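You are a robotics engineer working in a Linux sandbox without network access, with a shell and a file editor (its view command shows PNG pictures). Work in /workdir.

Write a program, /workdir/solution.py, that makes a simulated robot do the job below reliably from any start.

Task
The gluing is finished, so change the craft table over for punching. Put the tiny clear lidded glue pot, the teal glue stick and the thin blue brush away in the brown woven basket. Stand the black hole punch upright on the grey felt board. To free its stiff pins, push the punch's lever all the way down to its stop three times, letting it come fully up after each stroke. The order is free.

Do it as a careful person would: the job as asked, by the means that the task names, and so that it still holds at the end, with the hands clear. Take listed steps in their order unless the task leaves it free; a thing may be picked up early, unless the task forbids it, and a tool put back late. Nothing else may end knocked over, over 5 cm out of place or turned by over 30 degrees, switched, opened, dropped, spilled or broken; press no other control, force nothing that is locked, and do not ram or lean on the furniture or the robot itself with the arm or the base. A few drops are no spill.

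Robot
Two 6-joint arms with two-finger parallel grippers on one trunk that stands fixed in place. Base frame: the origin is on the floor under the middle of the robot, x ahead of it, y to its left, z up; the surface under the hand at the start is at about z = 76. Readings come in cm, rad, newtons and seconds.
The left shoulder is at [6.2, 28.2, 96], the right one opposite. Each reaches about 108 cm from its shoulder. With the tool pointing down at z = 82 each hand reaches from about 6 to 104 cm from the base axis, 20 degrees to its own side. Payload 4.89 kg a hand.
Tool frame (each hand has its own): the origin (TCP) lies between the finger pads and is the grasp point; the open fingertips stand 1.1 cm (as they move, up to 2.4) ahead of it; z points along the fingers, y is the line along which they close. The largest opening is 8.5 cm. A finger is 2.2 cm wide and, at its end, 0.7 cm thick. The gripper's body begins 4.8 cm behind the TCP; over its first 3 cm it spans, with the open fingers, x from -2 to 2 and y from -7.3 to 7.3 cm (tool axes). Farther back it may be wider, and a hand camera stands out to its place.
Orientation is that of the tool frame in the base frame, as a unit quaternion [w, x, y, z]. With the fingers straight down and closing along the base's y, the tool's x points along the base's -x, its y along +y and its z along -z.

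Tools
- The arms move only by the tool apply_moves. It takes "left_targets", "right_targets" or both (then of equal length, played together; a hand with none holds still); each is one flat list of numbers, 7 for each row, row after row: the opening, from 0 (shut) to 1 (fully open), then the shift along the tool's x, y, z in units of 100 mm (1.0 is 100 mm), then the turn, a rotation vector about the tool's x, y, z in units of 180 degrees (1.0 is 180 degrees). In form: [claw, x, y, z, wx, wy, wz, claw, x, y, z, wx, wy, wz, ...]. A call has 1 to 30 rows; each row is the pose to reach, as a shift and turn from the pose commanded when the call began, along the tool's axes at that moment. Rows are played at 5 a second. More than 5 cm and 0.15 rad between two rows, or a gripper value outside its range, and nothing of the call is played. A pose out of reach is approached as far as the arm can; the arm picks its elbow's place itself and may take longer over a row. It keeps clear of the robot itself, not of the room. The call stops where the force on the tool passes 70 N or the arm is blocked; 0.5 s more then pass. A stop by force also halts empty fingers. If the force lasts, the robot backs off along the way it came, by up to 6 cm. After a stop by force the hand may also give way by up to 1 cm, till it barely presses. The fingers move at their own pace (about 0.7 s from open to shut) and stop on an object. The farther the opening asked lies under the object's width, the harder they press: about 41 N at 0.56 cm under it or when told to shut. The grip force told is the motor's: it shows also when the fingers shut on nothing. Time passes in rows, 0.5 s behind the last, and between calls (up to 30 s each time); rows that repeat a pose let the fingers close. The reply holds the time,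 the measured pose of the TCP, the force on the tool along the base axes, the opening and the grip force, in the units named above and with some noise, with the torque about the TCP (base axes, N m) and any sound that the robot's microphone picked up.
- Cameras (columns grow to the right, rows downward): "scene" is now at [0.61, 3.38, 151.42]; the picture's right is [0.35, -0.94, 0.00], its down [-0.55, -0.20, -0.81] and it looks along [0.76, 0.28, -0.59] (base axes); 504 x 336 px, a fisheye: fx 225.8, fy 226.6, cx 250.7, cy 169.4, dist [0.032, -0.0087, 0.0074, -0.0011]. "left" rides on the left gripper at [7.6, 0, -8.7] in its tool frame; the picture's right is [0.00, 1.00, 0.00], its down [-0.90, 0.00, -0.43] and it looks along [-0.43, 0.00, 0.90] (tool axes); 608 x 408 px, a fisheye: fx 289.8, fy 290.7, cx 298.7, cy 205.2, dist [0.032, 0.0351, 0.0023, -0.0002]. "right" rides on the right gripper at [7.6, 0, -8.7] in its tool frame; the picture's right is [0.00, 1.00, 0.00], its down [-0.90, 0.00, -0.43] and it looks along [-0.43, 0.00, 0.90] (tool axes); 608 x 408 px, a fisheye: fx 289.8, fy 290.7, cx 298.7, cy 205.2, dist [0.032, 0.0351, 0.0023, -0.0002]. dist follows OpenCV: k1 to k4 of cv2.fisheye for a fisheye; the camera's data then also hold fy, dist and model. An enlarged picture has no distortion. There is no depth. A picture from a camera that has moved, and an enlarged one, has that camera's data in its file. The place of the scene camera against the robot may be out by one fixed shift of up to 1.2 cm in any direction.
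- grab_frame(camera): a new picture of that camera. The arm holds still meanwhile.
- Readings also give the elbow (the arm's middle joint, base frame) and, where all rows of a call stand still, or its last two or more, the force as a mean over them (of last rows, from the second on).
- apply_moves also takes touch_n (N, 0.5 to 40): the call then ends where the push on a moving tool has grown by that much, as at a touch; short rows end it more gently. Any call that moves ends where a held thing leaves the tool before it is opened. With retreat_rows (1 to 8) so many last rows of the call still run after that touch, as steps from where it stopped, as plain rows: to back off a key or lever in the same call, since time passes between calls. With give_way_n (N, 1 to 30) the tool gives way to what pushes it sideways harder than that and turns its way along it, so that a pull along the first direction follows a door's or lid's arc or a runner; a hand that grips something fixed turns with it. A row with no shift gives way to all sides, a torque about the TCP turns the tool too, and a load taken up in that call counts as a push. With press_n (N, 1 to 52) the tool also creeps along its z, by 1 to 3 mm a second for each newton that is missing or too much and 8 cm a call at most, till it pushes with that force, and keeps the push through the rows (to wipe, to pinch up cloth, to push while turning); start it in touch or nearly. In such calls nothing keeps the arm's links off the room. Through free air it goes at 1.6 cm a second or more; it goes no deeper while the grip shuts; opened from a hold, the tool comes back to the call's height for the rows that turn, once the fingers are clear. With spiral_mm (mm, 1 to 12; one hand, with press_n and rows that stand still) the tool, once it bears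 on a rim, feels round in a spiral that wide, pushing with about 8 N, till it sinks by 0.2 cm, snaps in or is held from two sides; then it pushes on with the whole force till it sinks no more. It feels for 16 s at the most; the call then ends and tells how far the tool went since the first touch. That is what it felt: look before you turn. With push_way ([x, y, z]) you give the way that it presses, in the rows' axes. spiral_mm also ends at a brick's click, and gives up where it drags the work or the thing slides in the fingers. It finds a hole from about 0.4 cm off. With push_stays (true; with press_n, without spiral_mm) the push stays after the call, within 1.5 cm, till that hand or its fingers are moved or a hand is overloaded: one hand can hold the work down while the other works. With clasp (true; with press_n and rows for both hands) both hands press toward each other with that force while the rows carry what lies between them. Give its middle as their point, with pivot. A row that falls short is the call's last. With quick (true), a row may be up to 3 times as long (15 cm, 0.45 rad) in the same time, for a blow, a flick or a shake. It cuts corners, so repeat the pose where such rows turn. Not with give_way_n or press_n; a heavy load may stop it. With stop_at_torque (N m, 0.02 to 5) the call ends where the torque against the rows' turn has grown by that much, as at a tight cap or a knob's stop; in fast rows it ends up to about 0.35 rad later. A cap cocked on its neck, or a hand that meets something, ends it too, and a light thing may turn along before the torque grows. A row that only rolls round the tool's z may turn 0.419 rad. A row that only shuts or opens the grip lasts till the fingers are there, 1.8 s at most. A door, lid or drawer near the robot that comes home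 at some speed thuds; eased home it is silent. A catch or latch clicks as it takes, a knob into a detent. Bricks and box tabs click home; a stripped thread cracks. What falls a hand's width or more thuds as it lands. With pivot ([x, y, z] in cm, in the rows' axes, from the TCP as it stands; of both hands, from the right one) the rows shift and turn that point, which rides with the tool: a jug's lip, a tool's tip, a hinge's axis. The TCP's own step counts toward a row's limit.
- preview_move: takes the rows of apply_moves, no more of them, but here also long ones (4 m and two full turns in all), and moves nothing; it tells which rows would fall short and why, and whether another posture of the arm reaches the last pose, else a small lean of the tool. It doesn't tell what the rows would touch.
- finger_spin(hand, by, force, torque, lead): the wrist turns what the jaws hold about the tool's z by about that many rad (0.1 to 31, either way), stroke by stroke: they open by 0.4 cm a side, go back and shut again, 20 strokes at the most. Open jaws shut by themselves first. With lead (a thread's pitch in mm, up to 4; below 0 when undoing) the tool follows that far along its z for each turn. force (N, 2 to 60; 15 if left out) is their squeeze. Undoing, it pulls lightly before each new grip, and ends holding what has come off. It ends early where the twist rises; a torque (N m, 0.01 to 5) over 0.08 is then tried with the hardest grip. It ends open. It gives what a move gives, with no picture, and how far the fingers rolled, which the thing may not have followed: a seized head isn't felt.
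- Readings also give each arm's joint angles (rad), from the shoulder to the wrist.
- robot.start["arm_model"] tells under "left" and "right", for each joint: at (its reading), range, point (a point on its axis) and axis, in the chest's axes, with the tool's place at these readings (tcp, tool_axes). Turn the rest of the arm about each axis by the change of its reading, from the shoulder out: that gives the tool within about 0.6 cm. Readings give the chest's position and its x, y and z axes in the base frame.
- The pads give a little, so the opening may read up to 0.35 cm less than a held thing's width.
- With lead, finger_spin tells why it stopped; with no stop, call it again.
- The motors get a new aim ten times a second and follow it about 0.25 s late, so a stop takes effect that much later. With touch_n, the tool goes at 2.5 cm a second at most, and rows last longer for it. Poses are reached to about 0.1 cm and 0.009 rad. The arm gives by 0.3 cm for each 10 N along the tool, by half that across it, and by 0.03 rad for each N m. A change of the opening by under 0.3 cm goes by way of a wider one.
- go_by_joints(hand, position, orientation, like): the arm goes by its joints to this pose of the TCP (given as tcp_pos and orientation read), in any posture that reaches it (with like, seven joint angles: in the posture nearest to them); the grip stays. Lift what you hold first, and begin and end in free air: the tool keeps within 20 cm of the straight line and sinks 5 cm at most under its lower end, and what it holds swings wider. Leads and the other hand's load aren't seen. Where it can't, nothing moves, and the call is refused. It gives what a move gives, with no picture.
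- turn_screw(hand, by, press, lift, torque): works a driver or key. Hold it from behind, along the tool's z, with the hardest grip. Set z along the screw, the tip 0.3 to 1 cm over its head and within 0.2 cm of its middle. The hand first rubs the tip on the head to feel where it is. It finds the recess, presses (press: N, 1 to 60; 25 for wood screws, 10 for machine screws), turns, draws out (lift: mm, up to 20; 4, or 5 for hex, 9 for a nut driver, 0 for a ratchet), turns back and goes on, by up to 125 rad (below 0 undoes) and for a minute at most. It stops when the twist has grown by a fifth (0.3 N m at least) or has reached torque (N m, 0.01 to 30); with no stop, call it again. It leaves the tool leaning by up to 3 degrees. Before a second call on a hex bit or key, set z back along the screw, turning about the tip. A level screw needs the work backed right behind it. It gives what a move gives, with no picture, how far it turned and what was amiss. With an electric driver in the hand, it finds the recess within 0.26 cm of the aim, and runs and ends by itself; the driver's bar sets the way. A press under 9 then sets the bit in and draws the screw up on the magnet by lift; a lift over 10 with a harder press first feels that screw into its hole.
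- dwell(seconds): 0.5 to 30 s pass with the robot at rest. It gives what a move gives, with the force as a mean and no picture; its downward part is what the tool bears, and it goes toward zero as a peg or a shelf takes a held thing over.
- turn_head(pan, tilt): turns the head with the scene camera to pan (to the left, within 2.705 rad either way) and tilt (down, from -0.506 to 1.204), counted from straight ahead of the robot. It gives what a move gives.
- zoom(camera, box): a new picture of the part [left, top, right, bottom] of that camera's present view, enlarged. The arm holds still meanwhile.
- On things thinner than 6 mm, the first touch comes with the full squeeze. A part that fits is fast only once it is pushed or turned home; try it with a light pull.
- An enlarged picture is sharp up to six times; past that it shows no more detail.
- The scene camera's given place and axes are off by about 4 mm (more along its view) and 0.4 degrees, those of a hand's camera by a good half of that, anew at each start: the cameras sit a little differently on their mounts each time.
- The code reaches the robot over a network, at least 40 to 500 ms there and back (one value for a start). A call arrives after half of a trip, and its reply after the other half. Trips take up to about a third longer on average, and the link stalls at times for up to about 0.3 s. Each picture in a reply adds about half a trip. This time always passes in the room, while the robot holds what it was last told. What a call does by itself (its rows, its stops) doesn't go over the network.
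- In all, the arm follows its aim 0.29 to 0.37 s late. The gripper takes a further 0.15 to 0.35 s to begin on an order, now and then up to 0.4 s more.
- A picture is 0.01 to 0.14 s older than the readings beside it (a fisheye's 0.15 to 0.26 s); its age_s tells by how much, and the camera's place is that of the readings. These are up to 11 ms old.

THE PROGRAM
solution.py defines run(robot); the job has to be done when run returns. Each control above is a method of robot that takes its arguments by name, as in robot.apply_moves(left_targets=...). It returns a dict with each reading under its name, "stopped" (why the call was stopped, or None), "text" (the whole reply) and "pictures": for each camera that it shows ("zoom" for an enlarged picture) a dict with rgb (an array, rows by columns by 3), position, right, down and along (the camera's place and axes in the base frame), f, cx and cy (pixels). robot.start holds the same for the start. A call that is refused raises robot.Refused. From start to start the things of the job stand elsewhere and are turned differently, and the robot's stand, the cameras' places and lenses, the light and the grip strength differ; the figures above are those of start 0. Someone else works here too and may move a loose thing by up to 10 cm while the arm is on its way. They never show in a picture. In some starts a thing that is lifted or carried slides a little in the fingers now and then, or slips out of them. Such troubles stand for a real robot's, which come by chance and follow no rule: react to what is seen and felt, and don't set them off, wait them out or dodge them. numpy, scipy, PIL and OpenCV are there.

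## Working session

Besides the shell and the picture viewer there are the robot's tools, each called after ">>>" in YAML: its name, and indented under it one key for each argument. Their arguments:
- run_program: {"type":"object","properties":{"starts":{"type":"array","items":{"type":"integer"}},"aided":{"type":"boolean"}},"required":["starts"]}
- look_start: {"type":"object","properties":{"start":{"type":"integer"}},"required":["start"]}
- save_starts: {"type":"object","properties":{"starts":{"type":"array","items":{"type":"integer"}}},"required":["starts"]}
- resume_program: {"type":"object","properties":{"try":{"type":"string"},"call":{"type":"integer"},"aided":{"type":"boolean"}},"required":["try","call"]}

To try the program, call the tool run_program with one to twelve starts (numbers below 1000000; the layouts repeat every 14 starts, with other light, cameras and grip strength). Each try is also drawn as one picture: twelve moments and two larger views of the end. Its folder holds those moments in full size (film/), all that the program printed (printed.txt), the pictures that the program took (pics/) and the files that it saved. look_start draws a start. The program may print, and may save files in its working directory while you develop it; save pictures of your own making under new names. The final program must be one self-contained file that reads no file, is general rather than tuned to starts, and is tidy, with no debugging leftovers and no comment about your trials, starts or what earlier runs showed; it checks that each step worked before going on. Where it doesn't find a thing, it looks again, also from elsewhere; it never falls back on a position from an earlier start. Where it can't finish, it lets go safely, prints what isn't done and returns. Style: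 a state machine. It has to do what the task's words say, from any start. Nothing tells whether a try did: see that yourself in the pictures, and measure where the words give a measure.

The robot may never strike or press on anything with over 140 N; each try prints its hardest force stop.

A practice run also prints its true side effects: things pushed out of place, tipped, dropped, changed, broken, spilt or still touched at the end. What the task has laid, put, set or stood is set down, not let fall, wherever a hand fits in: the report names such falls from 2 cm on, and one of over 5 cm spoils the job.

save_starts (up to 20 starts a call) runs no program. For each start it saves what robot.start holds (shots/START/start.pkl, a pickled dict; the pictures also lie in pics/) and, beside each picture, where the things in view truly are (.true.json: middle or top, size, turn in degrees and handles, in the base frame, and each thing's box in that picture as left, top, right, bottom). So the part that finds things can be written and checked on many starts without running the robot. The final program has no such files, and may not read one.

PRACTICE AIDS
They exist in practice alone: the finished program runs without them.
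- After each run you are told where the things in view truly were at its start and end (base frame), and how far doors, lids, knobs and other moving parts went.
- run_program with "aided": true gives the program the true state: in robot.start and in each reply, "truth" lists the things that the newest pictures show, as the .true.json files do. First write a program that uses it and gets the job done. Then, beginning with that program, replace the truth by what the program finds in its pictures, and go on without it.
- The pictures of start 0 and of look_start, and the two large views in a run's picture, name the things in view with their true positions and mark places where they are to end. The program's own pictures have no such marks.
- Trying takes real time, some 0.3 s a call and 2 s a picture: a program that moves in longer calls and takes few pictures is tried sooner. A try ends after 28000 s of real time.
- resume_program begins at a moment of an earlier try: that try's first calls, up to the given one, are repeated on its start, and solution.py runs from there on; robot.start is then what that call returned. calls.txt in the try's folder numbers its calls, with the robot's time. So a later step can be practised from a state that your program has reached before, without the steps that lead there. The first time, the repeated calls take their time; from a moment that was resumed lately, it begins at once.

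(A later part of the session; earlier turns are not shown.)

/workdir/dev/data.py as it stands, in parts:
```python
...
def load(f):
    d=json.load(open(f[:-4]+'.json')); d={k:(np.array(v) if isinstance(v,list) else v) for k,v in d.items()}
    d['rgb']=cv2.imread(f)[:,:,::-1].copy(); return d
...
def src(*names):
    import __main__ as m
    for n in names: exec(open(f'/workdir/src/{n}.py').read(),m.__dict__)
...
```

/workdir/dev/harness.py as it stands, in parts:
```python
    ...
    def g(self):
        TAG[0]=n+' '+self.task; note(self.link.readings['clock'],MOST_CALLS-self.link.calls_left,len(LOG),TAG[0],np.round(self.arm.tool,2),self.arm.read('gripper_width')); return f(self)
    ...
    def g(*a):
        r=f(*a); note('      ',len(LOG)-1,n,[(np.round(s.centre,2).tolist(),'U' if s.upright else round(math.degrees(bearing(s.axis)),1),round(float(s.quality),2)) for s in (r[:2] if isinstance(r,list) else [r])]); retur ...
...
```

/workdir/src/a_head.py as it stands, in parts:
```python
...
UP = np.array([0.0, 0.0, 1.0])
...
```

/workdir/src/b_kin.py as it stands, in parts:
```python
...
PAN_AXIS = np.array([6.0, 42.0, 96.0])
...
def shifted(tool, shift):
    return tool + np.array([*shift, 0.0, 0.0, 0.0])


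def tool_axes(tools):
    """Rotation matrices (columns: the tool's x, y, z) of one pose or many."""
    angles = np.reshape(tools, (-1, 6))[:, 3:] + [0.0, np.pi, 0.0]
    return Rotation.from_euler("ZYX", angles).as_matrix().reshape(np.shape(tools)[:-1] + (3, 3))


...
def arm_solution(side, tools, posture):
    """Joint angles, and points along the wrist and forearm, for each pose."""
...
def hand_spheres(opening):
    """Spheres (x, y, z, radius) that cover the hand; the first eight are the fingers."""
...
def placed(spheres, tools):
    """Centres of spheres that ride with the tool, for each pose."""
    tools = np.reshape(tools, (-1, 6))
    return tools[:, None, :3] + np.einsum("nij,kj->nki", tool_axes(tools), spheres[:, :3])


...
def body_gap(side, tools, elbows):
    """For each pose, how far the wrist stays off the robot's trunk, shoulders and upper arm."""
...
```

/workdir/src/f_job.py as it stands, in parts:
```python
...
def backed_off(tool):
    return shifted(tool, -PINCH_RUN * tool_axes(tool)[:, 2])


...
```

```bash
cd /workdir/dev; cat > q8.py <<'E'
from data import *; src('a_head','b_kin','c_arm','d_view','e_detect','e_eyes','f_job')
import pickle
def seg(P,a,b):
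    s=np.clip(np.vecdot(P-a,b-a)/np.vecdot(b-a,b-a),0,1); return np.linalg.norm(P-a-s[...,None]*(b-a),axis=-1)
def gaps(t,p,op):
    j,l=arm_solution('right',t,p); S=hand_spheres(op); P=placed(S,t); own=PAN_AXIS*[1,-1,1]
    f=(seg(P,l[:,1:2],l[:,4:5])-S[:,3]); u=(seg(P,own[None,None],l[:,4:5])-S[:,3])
    return j,f[:,:-5-0].min(1) if 0 else np.delete(f,20,1).min(1),np.delete(f,20,1).argmin(1),u.min(1),body_gap('right',np.reshape(t,(-1,6)),l[:,-1])
def show(n,t,p,op): j,f,k,u,b=gaps(np.array(t),p,op); print(n,p,op,j[0],'forearm',f,k,'upper',u,'body',b)
for op in (3.6,4.55,8.5):
    show('117 up',[38.29,-37.17,98.16,-2.33,.05,-1.33],-1,op); show('117 up6',[38.29,-37.17,104.16,-2.33,.05,-1.33],-1,op)
show('117 back',[39.36,-38.16,84.55,-2.33,.05,-1.33],-1,3.6)
for p in (1,-1):
    show('109 a',[43.69,-48.49,82.9,-1.06,0,-1.33],p,3.6); show('109 a back',backed_off(np.array([43.69,-48.49,82.9,-1.06,0,-1.33])),p,3.6); show('109 a high',shifted(backed_off(np.array([43.69,-48.49,82.9,-1.06,0,-1.33])),20*UP),p,3.6)
    t=np.array([37.61,-51.98,84.59,-4.21,0,1.33]); show('109 b back',t,p,3.6); show('109 b pinch',shifted(t,7*tool_axes(t)[:,2]),p,3.6)
    show('109 c',[31.64,-55.23,86.29,-4.21,0,1.33],p,3.6); show('109 c+2',[31.64,-55.23,89.29,-4.21,0,1.33],p,3.6); show('109 d',[26.53,-58.02,89.74,-4.21,0,1.33],p,7.6); show('109 ok',[25.26,-58.71,92.13,-4.21,0,1.33],p,8.5)
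OK,BAD,Jo,Jb,Fo,Fb=pickle.load(open('/tmp/sc.pkl','rb'))
fo=np.concatenate([gaps(o[0],o[1],3.6)[1] for o in OK]); print('OK forearm',np.sort(fo)[[0,1,5,20,50,100,300]],len(fo), 'j5max',np.sort(np.abs(Jo[:,4]))[-5:])
rows=[(g[1][0],abs(g[0][0,4]),g[4][0],g[2][0]) for g in (gaps(b[0],b[1],3.6) for b in BAD)]; rows=np.array([r for r in rows if r[2]>0]); print(len(BAD),len(rows)); print(rows[np.argsort(rows[:,0])][::max(1,len(rows)//14)].T)
E
python3 q8.py
```

```text
117 up -1 3.6 [ 0.4  -0.06  2.35  0.19 -2.65 -1.04] forearm [7.53] [10] upper [20.43] body [5.67]
117 up6 -1 3.6 [ 0.4  -0.17  2.26 -0.02 -2.65 -1.04] forearm [7.53] [10] upper [21.81] body [5.67]
117 up -1 4.55 [ 0.4  -0.06  2.35  0.19 -2.65 -1.04] forearm [7.45] [10] upper [20.43] body [5.67]
117 up6 -1 4.55 [ 0.4  -0.17  2.26 -0.02 -2.65 -1.04] forearm [7.45] [10] upper [21.81] body [5.67]
117 up -1 8.5 [ 0.4  -0.06  2.35  0.19 -2.65 -1.04] forearm [7.14] [10] upper [20.43] body [5.67]
117 up6 -1 8.5 [ 0.4  -0.17  2.26 -0.02 -2.65 -1.04] forearm [7.14] [10] upper [21.81] body [5.67]
117 back -1 3.6 [ 0.34  0.33  2.48  0.76 -2.6  -1.1 ] forearm [8.07] [10] upper [20.51] body [5.53]
109 a 1 3.6 [-1.38  0.36  2.79  2.25  0.4  -0.94] forearm [15.31] [19] upper [20.32] body [4.87]
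109 a back 1 3.6 [-1.67  0.18  2.74  1.76  0.65 -1.24] forearm [15.02] [19] upper [19.15] body [4.09]
109 a high 1 3.6 [-1.67 -0.51  2.43  0.76  0.65 -1.24] forearm [15.02] [19] upper [20.6] body [4.09]
109 b back 1 3.6 [-1.69  0.18  2.75  1.75  0.66  1.89] forearm [15.01] [19] upper [19.03] body [3.98]
109 b pinch 1 3.6 [-1.39  0.36  2.79  2.24  0.4   2.2 ] forearm [15.31] [19] upper [20.21] body [4.76]
109 c 1 3.6 [-1.93  0.1   2.68  1.52  0.89  1.77] forearm [14.64] [19] upper [19.77] body [3.04]
109 c+2 1 3.6 [-1.93 -0.04  2.65  1.36  0.89  1.77] forearm [14.64] [19] upper [19.28] body [3.04]
109 d 1 7.6 [-2.09  0.01  2.58  1.3   1.03  1.72] forearm [14.36] [19] upper [18.46] body [-2.07]
109 ok 1 8.5 [-2.12 -0.05  2.53  1.19  1.06  1.71] forearm [14.3] [19] upper [18.19] body [-3.34]
109 a -1 3.6 [-1.38  1.    2.36 -0.68 -0.4   2.2 ] forearm [14.54] [19] upper [16.47] body [2.57]
109 a back -1 3.6 [-1.67  1.02  2.44 -0.85 -0.65  1.9 ] forearm [13.96] [19] upper [14.79] body [0.89]
109 a high -1 3.6 [-1.67  0.22  2.54  4.73 -0.65  1.9 ] forearm [12.18] [19] upper [15.6] body [1.7]
109 b back -1 3.6 [-1.69  1.02  2.45 -0.85 -0.66 -1.25] forearm [13.96] [19] upper [14.7] body [0.8]
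109 b pinch -1 3.6 [-1.39  1.    2.37 -0.68 -0.4  -0.95] forearm [14.55] [19] upper [16.38] body [2.48]
109 c -1 3.6 [-1.93  0.96  2.45 -0.98 -0.89 -1.37] forearm [13.29] [19] upper [14.76] body [0.86]
109 c+2 -1 3.6 [-1.93  0.85  2.49 -1.06 -0.89 -1.37] forearm [13.06] [19] upper [14.25] body [0.35]
109 d -1 7.6 [-2.09  0.83  2.43 -1.17 -1.03 -1.42] forearm [12.45] [19] upper [15.67] body [-2.07]
109 ok -1 8.5 [-2.12  0.74  2.43 -1.26 -1.06 -1.43] forearm [12.1] [19] upper [16.02] body [-3.34]
OK forearm [1.47 1.48 1.79 2.2  2.53 3.06 4.47] 14433 j5max [2.82 2.82 2.84 2.85 2.86]
436 403
[[ 1.12  1.98  2.38  2.8   4.79  5.27  5.55  6.58  6.74  6.79  6.81  6.83  6.86  6.91  6.98]
 [ 2.87  2.73  2.77  2.72  2.88  2.8   2.78  2.78  2.8   2.78  2.76  2.83  2.75  2.74  2.72]
 [25.75 11.02 17.18 14.56 25.46 16.94 12.73 20.54 21.4  18.61  7.73 19.29 18.78 10.89 11.17]
 [20.   20.   20.   20.   23.   23.   23.   14.   14.   14.   10.   10.   10.   10.   14.  ]]
```

```bash
cd /workdir; ls; ls src dev; wc -l src/*; cat src/a_head* src/b_kin*
```

```text
dev
pics
runs
shots
solution.py
src
start0
dev:
a1.py
build.sh
build_aided.sh
core0.py
data.py
ex1.py
ex2.py
ex3.py
ex4.py
ex5.py
ex6.py
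ex7.py
eyes_truth.py
geo.py
harness.py
lib.py
m0.png
m1.png
m2.png
m3.png
m4.png
mont.py
p1.py
p2.py
p3.py
p4.py
p5.py
p6.py
p7.py
plantest.py
plantest2.py
plantest3.py
q1.py
q2.py
q3.py
q4.py
q5.py
q6.py
q7.py
q8.py
selfcol.py
selfcol2.py
selfcol3.py
summ.py
t.png
t2.png
tile.py

src:
a_head.py
b_kin.py
c_arm.py
d_view.py
e_detect.py
e_eyes.py
f_job.py
   99 src/a_head.py
  146 src/b_kin.py
  195 src/c_arm.py
  124 src/d_view.py
  225 src/e_detect.py
  151 src/e_eyes.py
  461 src/f_job.py
 1401 total
"""Change the craft table over from gluing to punching.

The left hand sets the glue pot, the glue stick and the brush down in the basket.  The right
hand pinches the punch by its lever, stands it on the felt board and strokes the lever.
Lengths are in cm, angles in rad, forces in N; places are in the base frame.
"""
import contextlib
import itertools
import math
from dataclasses import dataclass, field

import cv2
import numpy as np
from scipy import ndimage, optimize
from scipy.spatial.transform import Rotation

UP = np.array([0.0, 0.0, 1.0])
TABLE = 76.0
CRUISE = TABLE + 17.5            # whatever travels above this height clears all things

BASKET_RIM_HEIGHT, BASKET_RIM_INNER = 14.0, 8.85
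BASKET_TOP, BASKET_HANDLE_REACH, BASKET_FLOOR, BASKET_LASHINGS = 14.6, 13.0, 0.7, 44
BASKET_WALL = np.array([(0.0, 0.7), (4.4, 0.7), (7.0, 3.1), (7.8, 4.3), (8.85, 8.0), (8.85, 14.3),
                        (10.4, 14.3)])   # (radius, height) along the inside
BOARD_SIZE, BOARD_HEIGHT = np.array([30.0, 19.0]), 1.2
POT_RADIUS, POT_HEIGHT = 1.1, 2.1
STICK_RADIUS, STICK_LENGTH, STICK_CAP = 1.23, 9.7, 4.3
STICK_CAP_PROFILE = ((-1.75, 1.0), (1.7, 1.0), (2.05, 0.65), (2.15, 0.1))   # (along the cap, share of the radius)
BRUSH_RADIUS, BRUSH_LENGTH, BRUSH_HANDLE = 0.25, 18.6, 14.7
LEVER_SLOPE, LEVER_TRAVEL = math.radians(14), 2.15
LEVER_PINCH = (3.9, 6.9)         # (ahead of the punch's middle, above its foot)
LEVER_PUSH = (3.2, 7.35)


class Trouble(Exception):
    """A step did not work; the state machine recovers and tries again."""


class OutOfSight(Trouble):
    """A hand's camera cannot be brought to look at a place."""


class NotFound(Trouble):
    """The whole table has been searched in vain."""


class OutOfCalls(Exception):
    """The job has taken so long that it is given up."""


def heading(angle):
    return np.array([math.cos(angle), math.sin(angle), 0.0])


def bearing(vector):
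    return math.atan2(vector[1], vector[0])


def wrapped(angle):
    return (angle + np.pi) % (2 * np.pi) - np.pi


def level_distance(a, b):
    return math.hypot(a[0] - b[0], a[1] - b[1])


def at_height(point, z):
    return np.array([point[0], point[1], z], float)


POT, STICK, BRUSH = "glue pot", "glue stick", "brush"
BASKET, BOARD, PUNCH, LEVER = "basket", "felt board", "hole punch", "lever strokes"
SHAPES = {POT: (POT_RADIUS, POT_HEIGHT), STICK: (STICK_RADIUS, STICK_LENGTH), BRUSH: (BRUSH_RADIUS, BRUSH_LENGTH)}

HOVER, RELEASE_GAP = 6.0, 1.0
PINCH_OPENING, PINCH_RUN, CARRY_GAP = 3.6, 7.0, 1.6
MOST_TROUBLES, MOST_CALLS = 5, 600


# A thing that is picked up lying is gripped this far from one end and leant against the basket's wall:
# (incline, how far its foot stands beyond the basket's middle), the preferred way first.
GRIP_FROM_END = {STICK: 2.8, BRUSH: 5.0}
LEANS = {STICK: ((0.61, -0.3), (0.45, 1.0)), BRUSH: ((0.8, 4.0), (0.7, 5.5), (0.59, 6.7))}


@dataclass
class Sighting:
    """Where a thing is.  axis runs along it: to the cap, the bristles, the lever's free end."""
    centre: np.ndarray
    axis: np.ndarray = field(default_factory=lambda: UP)
    quality: float = 1.0

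    @property
    def upright(self):
        return self.axis[2] > 0.7

    def agrees_with(self, other):
        return level_distance(self.centre, other.centre) < 1.0 and self.axis @ other.axis > 0.99


# ---------------------------------------------------------------------------- arm geometry
# A pose is [x, y, z, yaw, pitch, roll].  With all angles 0 the fingers point down and the
# camera is on the robot's side; positive pitch swings the fingers toward the camera's side.

FULL_OPENING = 8.5
FOOT_RADIUS = 27.0               # of the robot's dark stand on the floor
PAN_AXIS = np.array([6.0, 42.0, 96.0])
UPPER_ARM, FOREARM, WRIST_OFFSET, WRIST_LINK, TOOL_LENGTH = 42.5, 39.2, 13.4, 10.0, 24.2
JOINT_LOW = np.array([-2.9, -1.6, 0.22, -1.08, -2.62, -2.9])
JOINT_HIGH = np.array([2.9, 1.9, 2.8, 4.7, 2.62, 2.9])
SIDE_SIGN = {"left": 1, "right": -1}


def pose(point, yaw=0.0, pitch=0.0, roll=0.0):
    return np.array([*point, yaw, pitch, roll], float)


def shifted(tool, shift):
    return tool + np.array([*shift, 0.0, 0.0, 0.0])


def tool_axes(tools):
    """Rotation matrices (columns: the tool's x, y, z) of one pose or many."""
    angles = np.reshape(tools, (-1, 6))[:, 3:] + [0.0, np.pi, 0.0]
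    return Rotation.from_euler("ZYX", angles).as_matrix().reshape(np.shape(tools)[:-1] + (3, 3))


def pose_from_axes(point, matrix):
    yaw, pitch, roll = Rotation.from_matrix(matrix * [-1, 1, -1]).as_euler("ZYX")
    return pose(point, yaw, pitch, -roll)


def fingertip(opening):
    """How far the fingertips stand ahead of the TCP."""
    return math.sqrt(5.7 ** 2 - (opening / 2 - 0.6) ** 2) - 3.27


def between(start, end, step, turn):
    """Evenly spaced poses after start, up to and including end."""
    change = end - start
    count = max(1, math.ceil(np.linalg.norm(change[:3]) / step), math.ceil(np.abs(change[3:]).sum() / turn))
    return start + change * (np.arange(1, count + 1) / count)[:, None]


def arm_solution(side, tools, posture):
    """Joint angles, and points along the wrist and forearm, for each pose."""
    sign, tools = SIDE_SIGN[side], np.reshape(tools, (-1, 6))
    matrices = tool_axes(tools)
    x, z = matrices[..., 0], matrices[..., 2]
    shoulder = PAN_AXIS * [1, sign, 1]
    wrist = tools[:, :3] - TOOL_LENGTH * z - shoulder
    span = np.maximum(np.hypot(wrist[:, 0], wrist[:, 1]), WRIST_OFFSET)
    pan = np.arctan2(wrist[:, 1], wrist[:, 0]) + np.arcsin(sign * WRIST_OFFSET / span)
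    out = np.stack([np.cos(pan), np.sin(pan), 0 * pan], 1)
    across = np.cross(UP, out)
    link = np.cross(z, across)
    link *= posture / np.maximum(np.linalg.norm(link, axis=1, keepdims=True), 1e-9)
    knuckle = wrist - WRIST_LINK * link
    reach, rise = np.vecdot(knuckle, out), knuckle[:, 2]
    cosine = (reach ** 2 + rise ** 2 - UPPER_ARM ** 2 - FOREARM ** 2) / (2 * UPPER_ARM * FOREARM)
    bend = np.arccos(np.clip(cosine, -1, 1))
    lean = np.arctan2(reach, rise) - np.arctan2(FOREARM * np.sin(bend), UPPER_ARM + FOREARM * np.cos(bend))
    nod = wrapped(lean + bend - np.arctan2(np.vecdot(link, out), link[:, 2]) - 0.23) + 0.23 + np.pi / 2
    swing = np.arctan2(np.vecdot(z, np.cross(across, link)), -sign * np.vecdot(z, across))
    spin = sign * np.arctan2(np.vecdot(np.cross(link, x), z), -np.vecdot(link, x))
    elbow = UPPER_ARM * (out * np.sin(lean)[:, None] + UP * np.cos(lean)[:, None])
    forearm_end = knuckle + sign * WRIST_OFFSET * across
    points = np.stack([knuckle, forearm_end, 0.75 * forearm_end + 0.25 * elbow, (forearm_end + elbow) / 2, elbow], 1)
    return np.stack([-sign * pan, lean, bend, nod, swing, spin], 1), points + shoulder


def within_limits(joints):
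    return np.all((joints > JOINT_LOW) & (joints < JOINT_HIGH) & ((np.abs(joints) > 0.2) | (np.arange(6) != 4)), -1)


def hand_spheres(opening):
    """Spheres (x, y, z, radius) that cover the hand; the first eight are the fingers."""
    half, tip = opening / 2, fingertip(opening)
    knuckle = 5.0 + 0.11 * opening
    fingers = [(x, s * (half + 0.4), tip - back, 0.55) for s in (1, -1) for x in (0.55, -0.55) for back in (0.55, 1.8)]
    linkage = [(0, s * y, z, r) for s in (1, -1) for y, z, r in (
        (half + 1.2, tip - 4.0, 1.5), ((half + 1.2 + knuckle) / 2, -4.0, 1.5), (knuckle, -6.3, 1.3), (2.0, -7.5, 2.3))]
    housing = [(0, 0, z, 3.9) for z in (-12, -15, -18, -21)] + [(0, 0, -TOOL_LENGTH, 5.6)]
    fittings = [(8.1, 0, -10.0, 1.8), (5.3, 0, -11.4, 1.0), (-4.2, 0, -9.5, 1.6), (-4.2, 0, -11.0, 1.6)]
    return np.array(fingers + linkage + housing + fittings, float)


def placed(spheres, tools):
    """Centres of spheres that ride with the tool, for each pose."""
    tools = np.reshape(tools, (-1, 6))
    return tools[:, None, :3] + np.einsum("nij,kj->nki", tool_axes(tools), spheres[:, :3])


@dataclass
class Post:
    """An upright cylinder on the table that the arm keeps away from."""
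    centre: np.ndarray
    radius: float
    top: float

    def distance(self, points):
        outward = np.linalg.norm(points[..., :2] - self.centre[:2], axis=-1) - self.radius
        upward = points[..., 2] - self.top
        inside = np.minimum(np.maximum(outward, upward), 0)
        return np.hypot(np.maximum(outward, 0), np.maximum(upward, 0)) + inside


@dataclass
class Bowl:
    """The basket's wall, for a hand that reaches inside."""
    centre: np.ndarray

    def distance(self, points):
        radius = np.linalg.norm(points[..., :2] - self.centre[:2], axis=-1)
        section = np.stack([radius, points[..., 2] - TABLE], -1)[..., None, :]
        start, stretch = BASKET_WALL[1:-1], np.diff(BASKET_WALL[1:], axis=0)
        share = np.clip(np.vecdot(section - start, stretch) / np.vecdot(stretch, stretch), 0, 1)
        gap = np.linalg.norm(section - start - share[..., None] * stretch, axis=-1).min(-1)
        beneath = section[..., 0, 1] < np.interp(radius, *BASKET_WALL.T)
        return np.where(beneath & (radius > BASKET_WALL[1, 0]), -gap, gap)


def body_gap(side, tools, elbows):
    """For each pose, how far the wrist stays off the robot's trunk, shoulders and upper arm."""
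    wrists = tools[:, :3] - TOOL_LENGTH * tool_axes(tools)[..., 2]
    own, other = PAN_AXIS * [1, SIDE_SIGN[side], 1], PAN_AXIS * [1, -SIDE_SIGN[side], 1]
    gaps = [np.linalg.norm(wrists[:, :2] - centre[:2], axis=1) - reach
            for centre, reach in ((own, 20.0), (other, 30.0), (np.zeros(2), 19.0))]
    upper_arm = elbows - own
    share = np.clip(np.vecdot(wrists - own, upper_arm) / UPPER_ARM ** 2, 0, 1)
    gaps.append(np.linalg.norm(wrists - own - share[:, None] * upper_arm, axis=1) - 19.5)
    return np.min(gaps + [wrists[:, 0] - 8.0], 0)


def clearance(side, tools, opening, obstacles, posture=1):
    """For each pose, the least gap between the arm and the obstacles; -inf if out of reach."""
    tools = np.reshape(tools, (-1, 6))
    joints, links = arm_solution(side, tools, posture)
    spheres = hand_spheres(opening)
    points = np.concatenate([placed(spheres, tools), links], 1)
    radii = np.concatenate([spheres[:, 3], np.full(links.shape[1], 5.6)])
    gaps = (points[..., 2] - radii - TABLE)[:, 8:].min(1)
    for obstacle in obstacles:
        gaps = np.minimum(gaps, (obstacle.distance(points) - radii).min(1))
    return np.where(within_limits(joints) & (body_gap(side, tools, links[:, -1]) > 0), gaps, -np.inf)
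```

```bash
cd /workdir; cat src/c_arm*
```

```text
# ---------------------------------------------------------------------------- moving

class Link:
    """The connection to the robot; keeps the newest readings."""

    def __init__(self, robot):
        self.robot, self.readings = robot, dict(robot.start)
        self.calls_left = MOST_CALLS

    def call(self, control, **arguments):
        self.calls_left -= 1
        if self.calls_left < 0:
            raise OutOfCalls
        try:
            reply = getattr(self.robot, control)(**arguments)
        except self.robot.Refused as refusal:
            raise Trouble(f"{control} was refused: {refusal}") from None
        self.readings.update(reply)
        return reply

    def zoom(self, camera, centre, half):
        box = [*(centre - half).tolist(), *(centre + half).tolist()]
        return self.call("zoom", camera=camera, box=box)["pictures"]["zoom"]

    def head_view(self, target, half_span):
        """Turns the head to target and returns the scene camera's enlarged view of half_span round it."""
        lens = self.robot.start["pictures"]["scene"]
        way = target - lens["position"]
        tilt = math.atan2(-way[2], level_distance(target, lens["position"]))
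        self.call("turn_head", pan=bearing(target), tilt=min(tilt, 1.2))
        half = lens["f"] * math.atan2(half_span, np.linalg.norm(way))
        return View(self.zoom("scene", np.array([lens["cx"], lens["cy"]]), half))


class Arm:
    """One arm with its gripper and hand camera."""

    def __init__(self, link, side):
        self.link, self.side = link, side
        self.tool = self.measured_pose()
        self.opening = min(self.read("gripper_width"), FULL_OPENING)
        self.load = None        # spheres round the held thing, in the tool's frame
        picture, matrix = link.readings["pictures"][side], tool_axes(self.tool)
        self.lens = {key: value for key, value in picture.items() if key != "rgb"}
        self.picture_size = np.array(picture["rgb"].shape[1::-1])
        self.camera_mount = matrix.T @ (picture["position"] - self.tool[:3])
        self.camera_axes = {key: matrix.T @ picture[key] for key in ("right", "down", "along")}

    def read(self, name):
        return np.array(self.link.readings[f"{self.side}_{name}"], float)[()]

    def measured_pose(self):
        matrix = Rotation.from_quat(self.read("orientation"), scalar_first=True).as_matrix()
        return pose_from_axes(self.read("tcp_pos"), matrix)

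    @property
    def posture(self):
        """1 with the wrist as it is at rest, -1 with the wrist flipped over."""
        return 1 if self.read("joint angles")[5] > 0 else -1

    def adopt_measured_pose(self):
        measured = self.measured_pose()
        measured[3] = self.tool[3] + wrapped(measured[3] - self.tool[3])
        self.tool = measured

    def play(self, tools, **options):
        """Plays poses as rows.  Returns True if a touch ended them."""
        for first in range(0, len(tools), 20):
            batch, start = np.array(tools[first:first + 20]), self.tool
            matrix = tool_axes(start)
            turns = Rotation.from_matrix(matrix.T @ tool_axes(batch)).as_rotvec()
            rows = np.column_stack([np.full(len(batch), self.opening / FULL_OPENING),
                                    (batch[:, :3] - start[:3]) @ matrix / 10, turns / np.pi])
            targets = {f"{self.side}_targets": rows.ravel().tolist()}
            if np.abs(batch - start).max() > 1.0 or np.abs(turns).max() > 0.05:
                shortfall = self.link.call("preview_move", **targets).get(f"{self.side} hand would fall short")
                if shortfall:
                    raise Trouble(f"the {self.side} hand would fall short: {shortfall}")
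            reply = self.link.call("apply_moves", **targets, **options)
            self.tool, stop = batch[-1], reply["stopped"]
            if stop and "as much as was asked" in stop:
                line = np.vstack([start, batch])
                line = np.vstack([between(a, b, 0.02, 0.002) for a, b in zip(line, line[1:])])
                self.tool = line[np.linalg.norm(line[:, :3] - self.read("tcp_pos"), axis=1).argmin()]
                return True
            if stop or "out of reach" in reply["text"]:
                self.adopt_measured_pose()
                if stop and "left the tool" in stop:
                    self.load = None
                raise Trouble(stop or f"the {self.side} hand fell short of its aim")
        return False

    def move(self, *waypoints, step=4.0, turn=0.13, guard=None):
        """Moves in straight lines and checks the arrival.  With guard, a touch is trouble."""
        corners = [self.tool, *waypoints]
        tools = np.vstack([between(a, b, step, turn) for a, b in zip(corners, corners[1:])])
        if self.play([*tools, tools[-1]], **({"touch_n": guard} if guard else {})):
            raise Trouble(f"the {self.side} hand touched something on its way")
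        if np.linalg.norm(self.read("tcp_pos") - self.tool[:3]) > 1.0:
            self.adopt_measured_pose()
            raise Trouble(f"the {self.side} hand did not arrive")

    def feel(self, shift, force, step=0.2):
        """Creeps along shift till a touch; returns whether there was one."""
        return self.play(between(self.tool, shifted(self.tool, shift), step, 1.0), touch_n=force)

    def set_opening(self, opening):
        """Opens or shuts the fingers and returns their measured gap."""
        self.opening = opening
        self.play([self.tool] * 3)
        return self.read("gripper_width")

    def is_holding(self):
        return self.load is not None and self.read("gripper_width") > 0.15

    def raised(self, tool, posture):
        """The pose above this one at which hand and load clear all things, kept within reach."""
        spheres = hand_spheres(0) if self.load is None else np.vstack([hand_spheres(0), self.load])
        lowest = (placed(spheres, tool)[0, :, 2] - spheres[:, 3]).min()
        high = shifted(tool, UP * max(0.0, CRUISE - lowest))
        inward = heading(bearing(PAN_AXIS * [1, SIDE_SIGN[self.side], 1] - high[:3]))
        options = np.array([shifted(high, inward * pull) for pull in range(16)])
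        return options[np.argmax(within_limits(arm_solution(self.side, options, posture)[0]))]

    def is_smooth(self, corners, posture):
        tools = np.vstack([corners[0]] + [between(a, b, 3.0, 0.1) for a, b in zip(corners, corners[1:])])
        joints = arm_solution(self.side, tools, posture)[0]
        return clearance(self.side, tools[1:], 0, [], posture).min() > 0 and np.abs(np.diff(joints, axis=0)).max() < 0.6

    def travel(self, goal, posture=1):
        """Goes up, across and down to goal; the way down is guarded."""
        departure = self.raised(self.tool, self.posture)
        for winding in sorted((-1, 0, 1), key=lambda turns: abs(goal[3] + 2 * np.pi * turns - self.tool[3])):
            end = goal + [0, 0, 0, 2 * np.pi * winding, 0, 0]
            arrival = self.raised(end, posture)
            if posture == self.posture and self.is_smooth([departure, arrival], posture):
                self.move(departure, arrival, step=4.0 if self.load is None else 2.5)
                break
        else:
            end, arrival = goal, self.raised(goal, posture)
            self.move(self.raised(shifted(departure, 6 * UP), self.posture))
            self.swing_to(self.raised(shifted(arrival, 6 * UP), posture), posture)
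            self.move(arrival)
        if np.linalg.norm(end - arrival) > 0.01:
            self.move(end, step=2.0, guard=6.0)

    def swing_to(self, goal, posture):
        joints = np.insert(arm_solution(self.side, goal, posture)[0][0], 2, 0.0)
        orientation = Rotation.from_matrix(tool_axes(goal)).as_quat(scalar_first=True)
        reply = self.link.call("go_by_joints", hand=self.side, position=goal[:3].tolist(),
                               orientation=orientation.tolist(), like=joints.tolist())
        self.tool = goal
        if reply["stopped"] or np.linalg.norm(self.read("tcp_pos") - goal[:3]) > 1.0:
            self.adopt_measured_pose()
            raise Trouble(reply["stopped"] or f"the {self.side} arm did not swing round")

    def park(self):
        berth = pose((40.0, 48.0 * SIDE_SIGN[self.side], TABLE + 34))
        if np.linalg.norm(self.tool[:3] - berth[:3]) > 1.0:
            self.travel(berth)

    def viewpoint(self, target, distance, azimuth, slant, obstacles):
        """A reachable pose whose camera sees target along azimuth, slant away from straight down."""
        options, costs = [], []
        for more_slant in np.arange(0.0, 0.8, 0.1):
            for more_turn in (0.0, 0.4, -0.4, 0.8, -0.8, 1.3, -1.3, 2.0, -2.0):
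                yaw, tilt = azimuth + more_turn, slant + more_slant
                tool = pose((0, 0, 0), yaw, 0.34 - tilt)
                eye = target - distance * (math.sin(tilt) * heading(yaw) - math.cos(tilt) * UP)
                options.append(shifted(tool, eye - tool_axes(tool) @ self.camera_mount))
                costs.append(more_slant + 0.3 * abs(more_turn))
        options = np.array(options)
        usable = (clearance(self.side, options, FULL_OPENING, obstacles) > 3) & (options[:, 2] > TABLE + 12)
        if not usable.any():
            raise OutOfSight(f"the {self.side} camera cannot be brought to look there")
        return options[np.where(usable, costs, np.inf).argmin()]

    def picture(self, target, half_span):
        """The hand camera's enlarged view of half_span round target."""
        tool = self.measured_pose()
        matrix = tool_axes(tool)
        lens = dict(self.lens, position=tool[:3] + matrix @ self.camera_mount,
                    **{key: matrix @ axis for key, axis in self.camera_axes.items()})
        half = lens["f"] * math.atan2(half_span, np.linalg.norm(target - lens["position"]))
        half = min(half, self.picture_size[1] / 2 - 1)
        centre = np.clip(project(lens, target), half, self.picture_size - half)
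        return View(self.link.zoom(self.side, centre, half), tool, self.read("gripper_width"), self.load)

    def look(self, target, half_span, distance, azimuth=0.0, slant=0.0, obstacles=()):
        if self.load is None:
            self.opening = FULL_OPENING
        self.travel(self.viewpoint(target, distance, azimuth, slant, obstacles))
        return self.picture(target, half_span)
```

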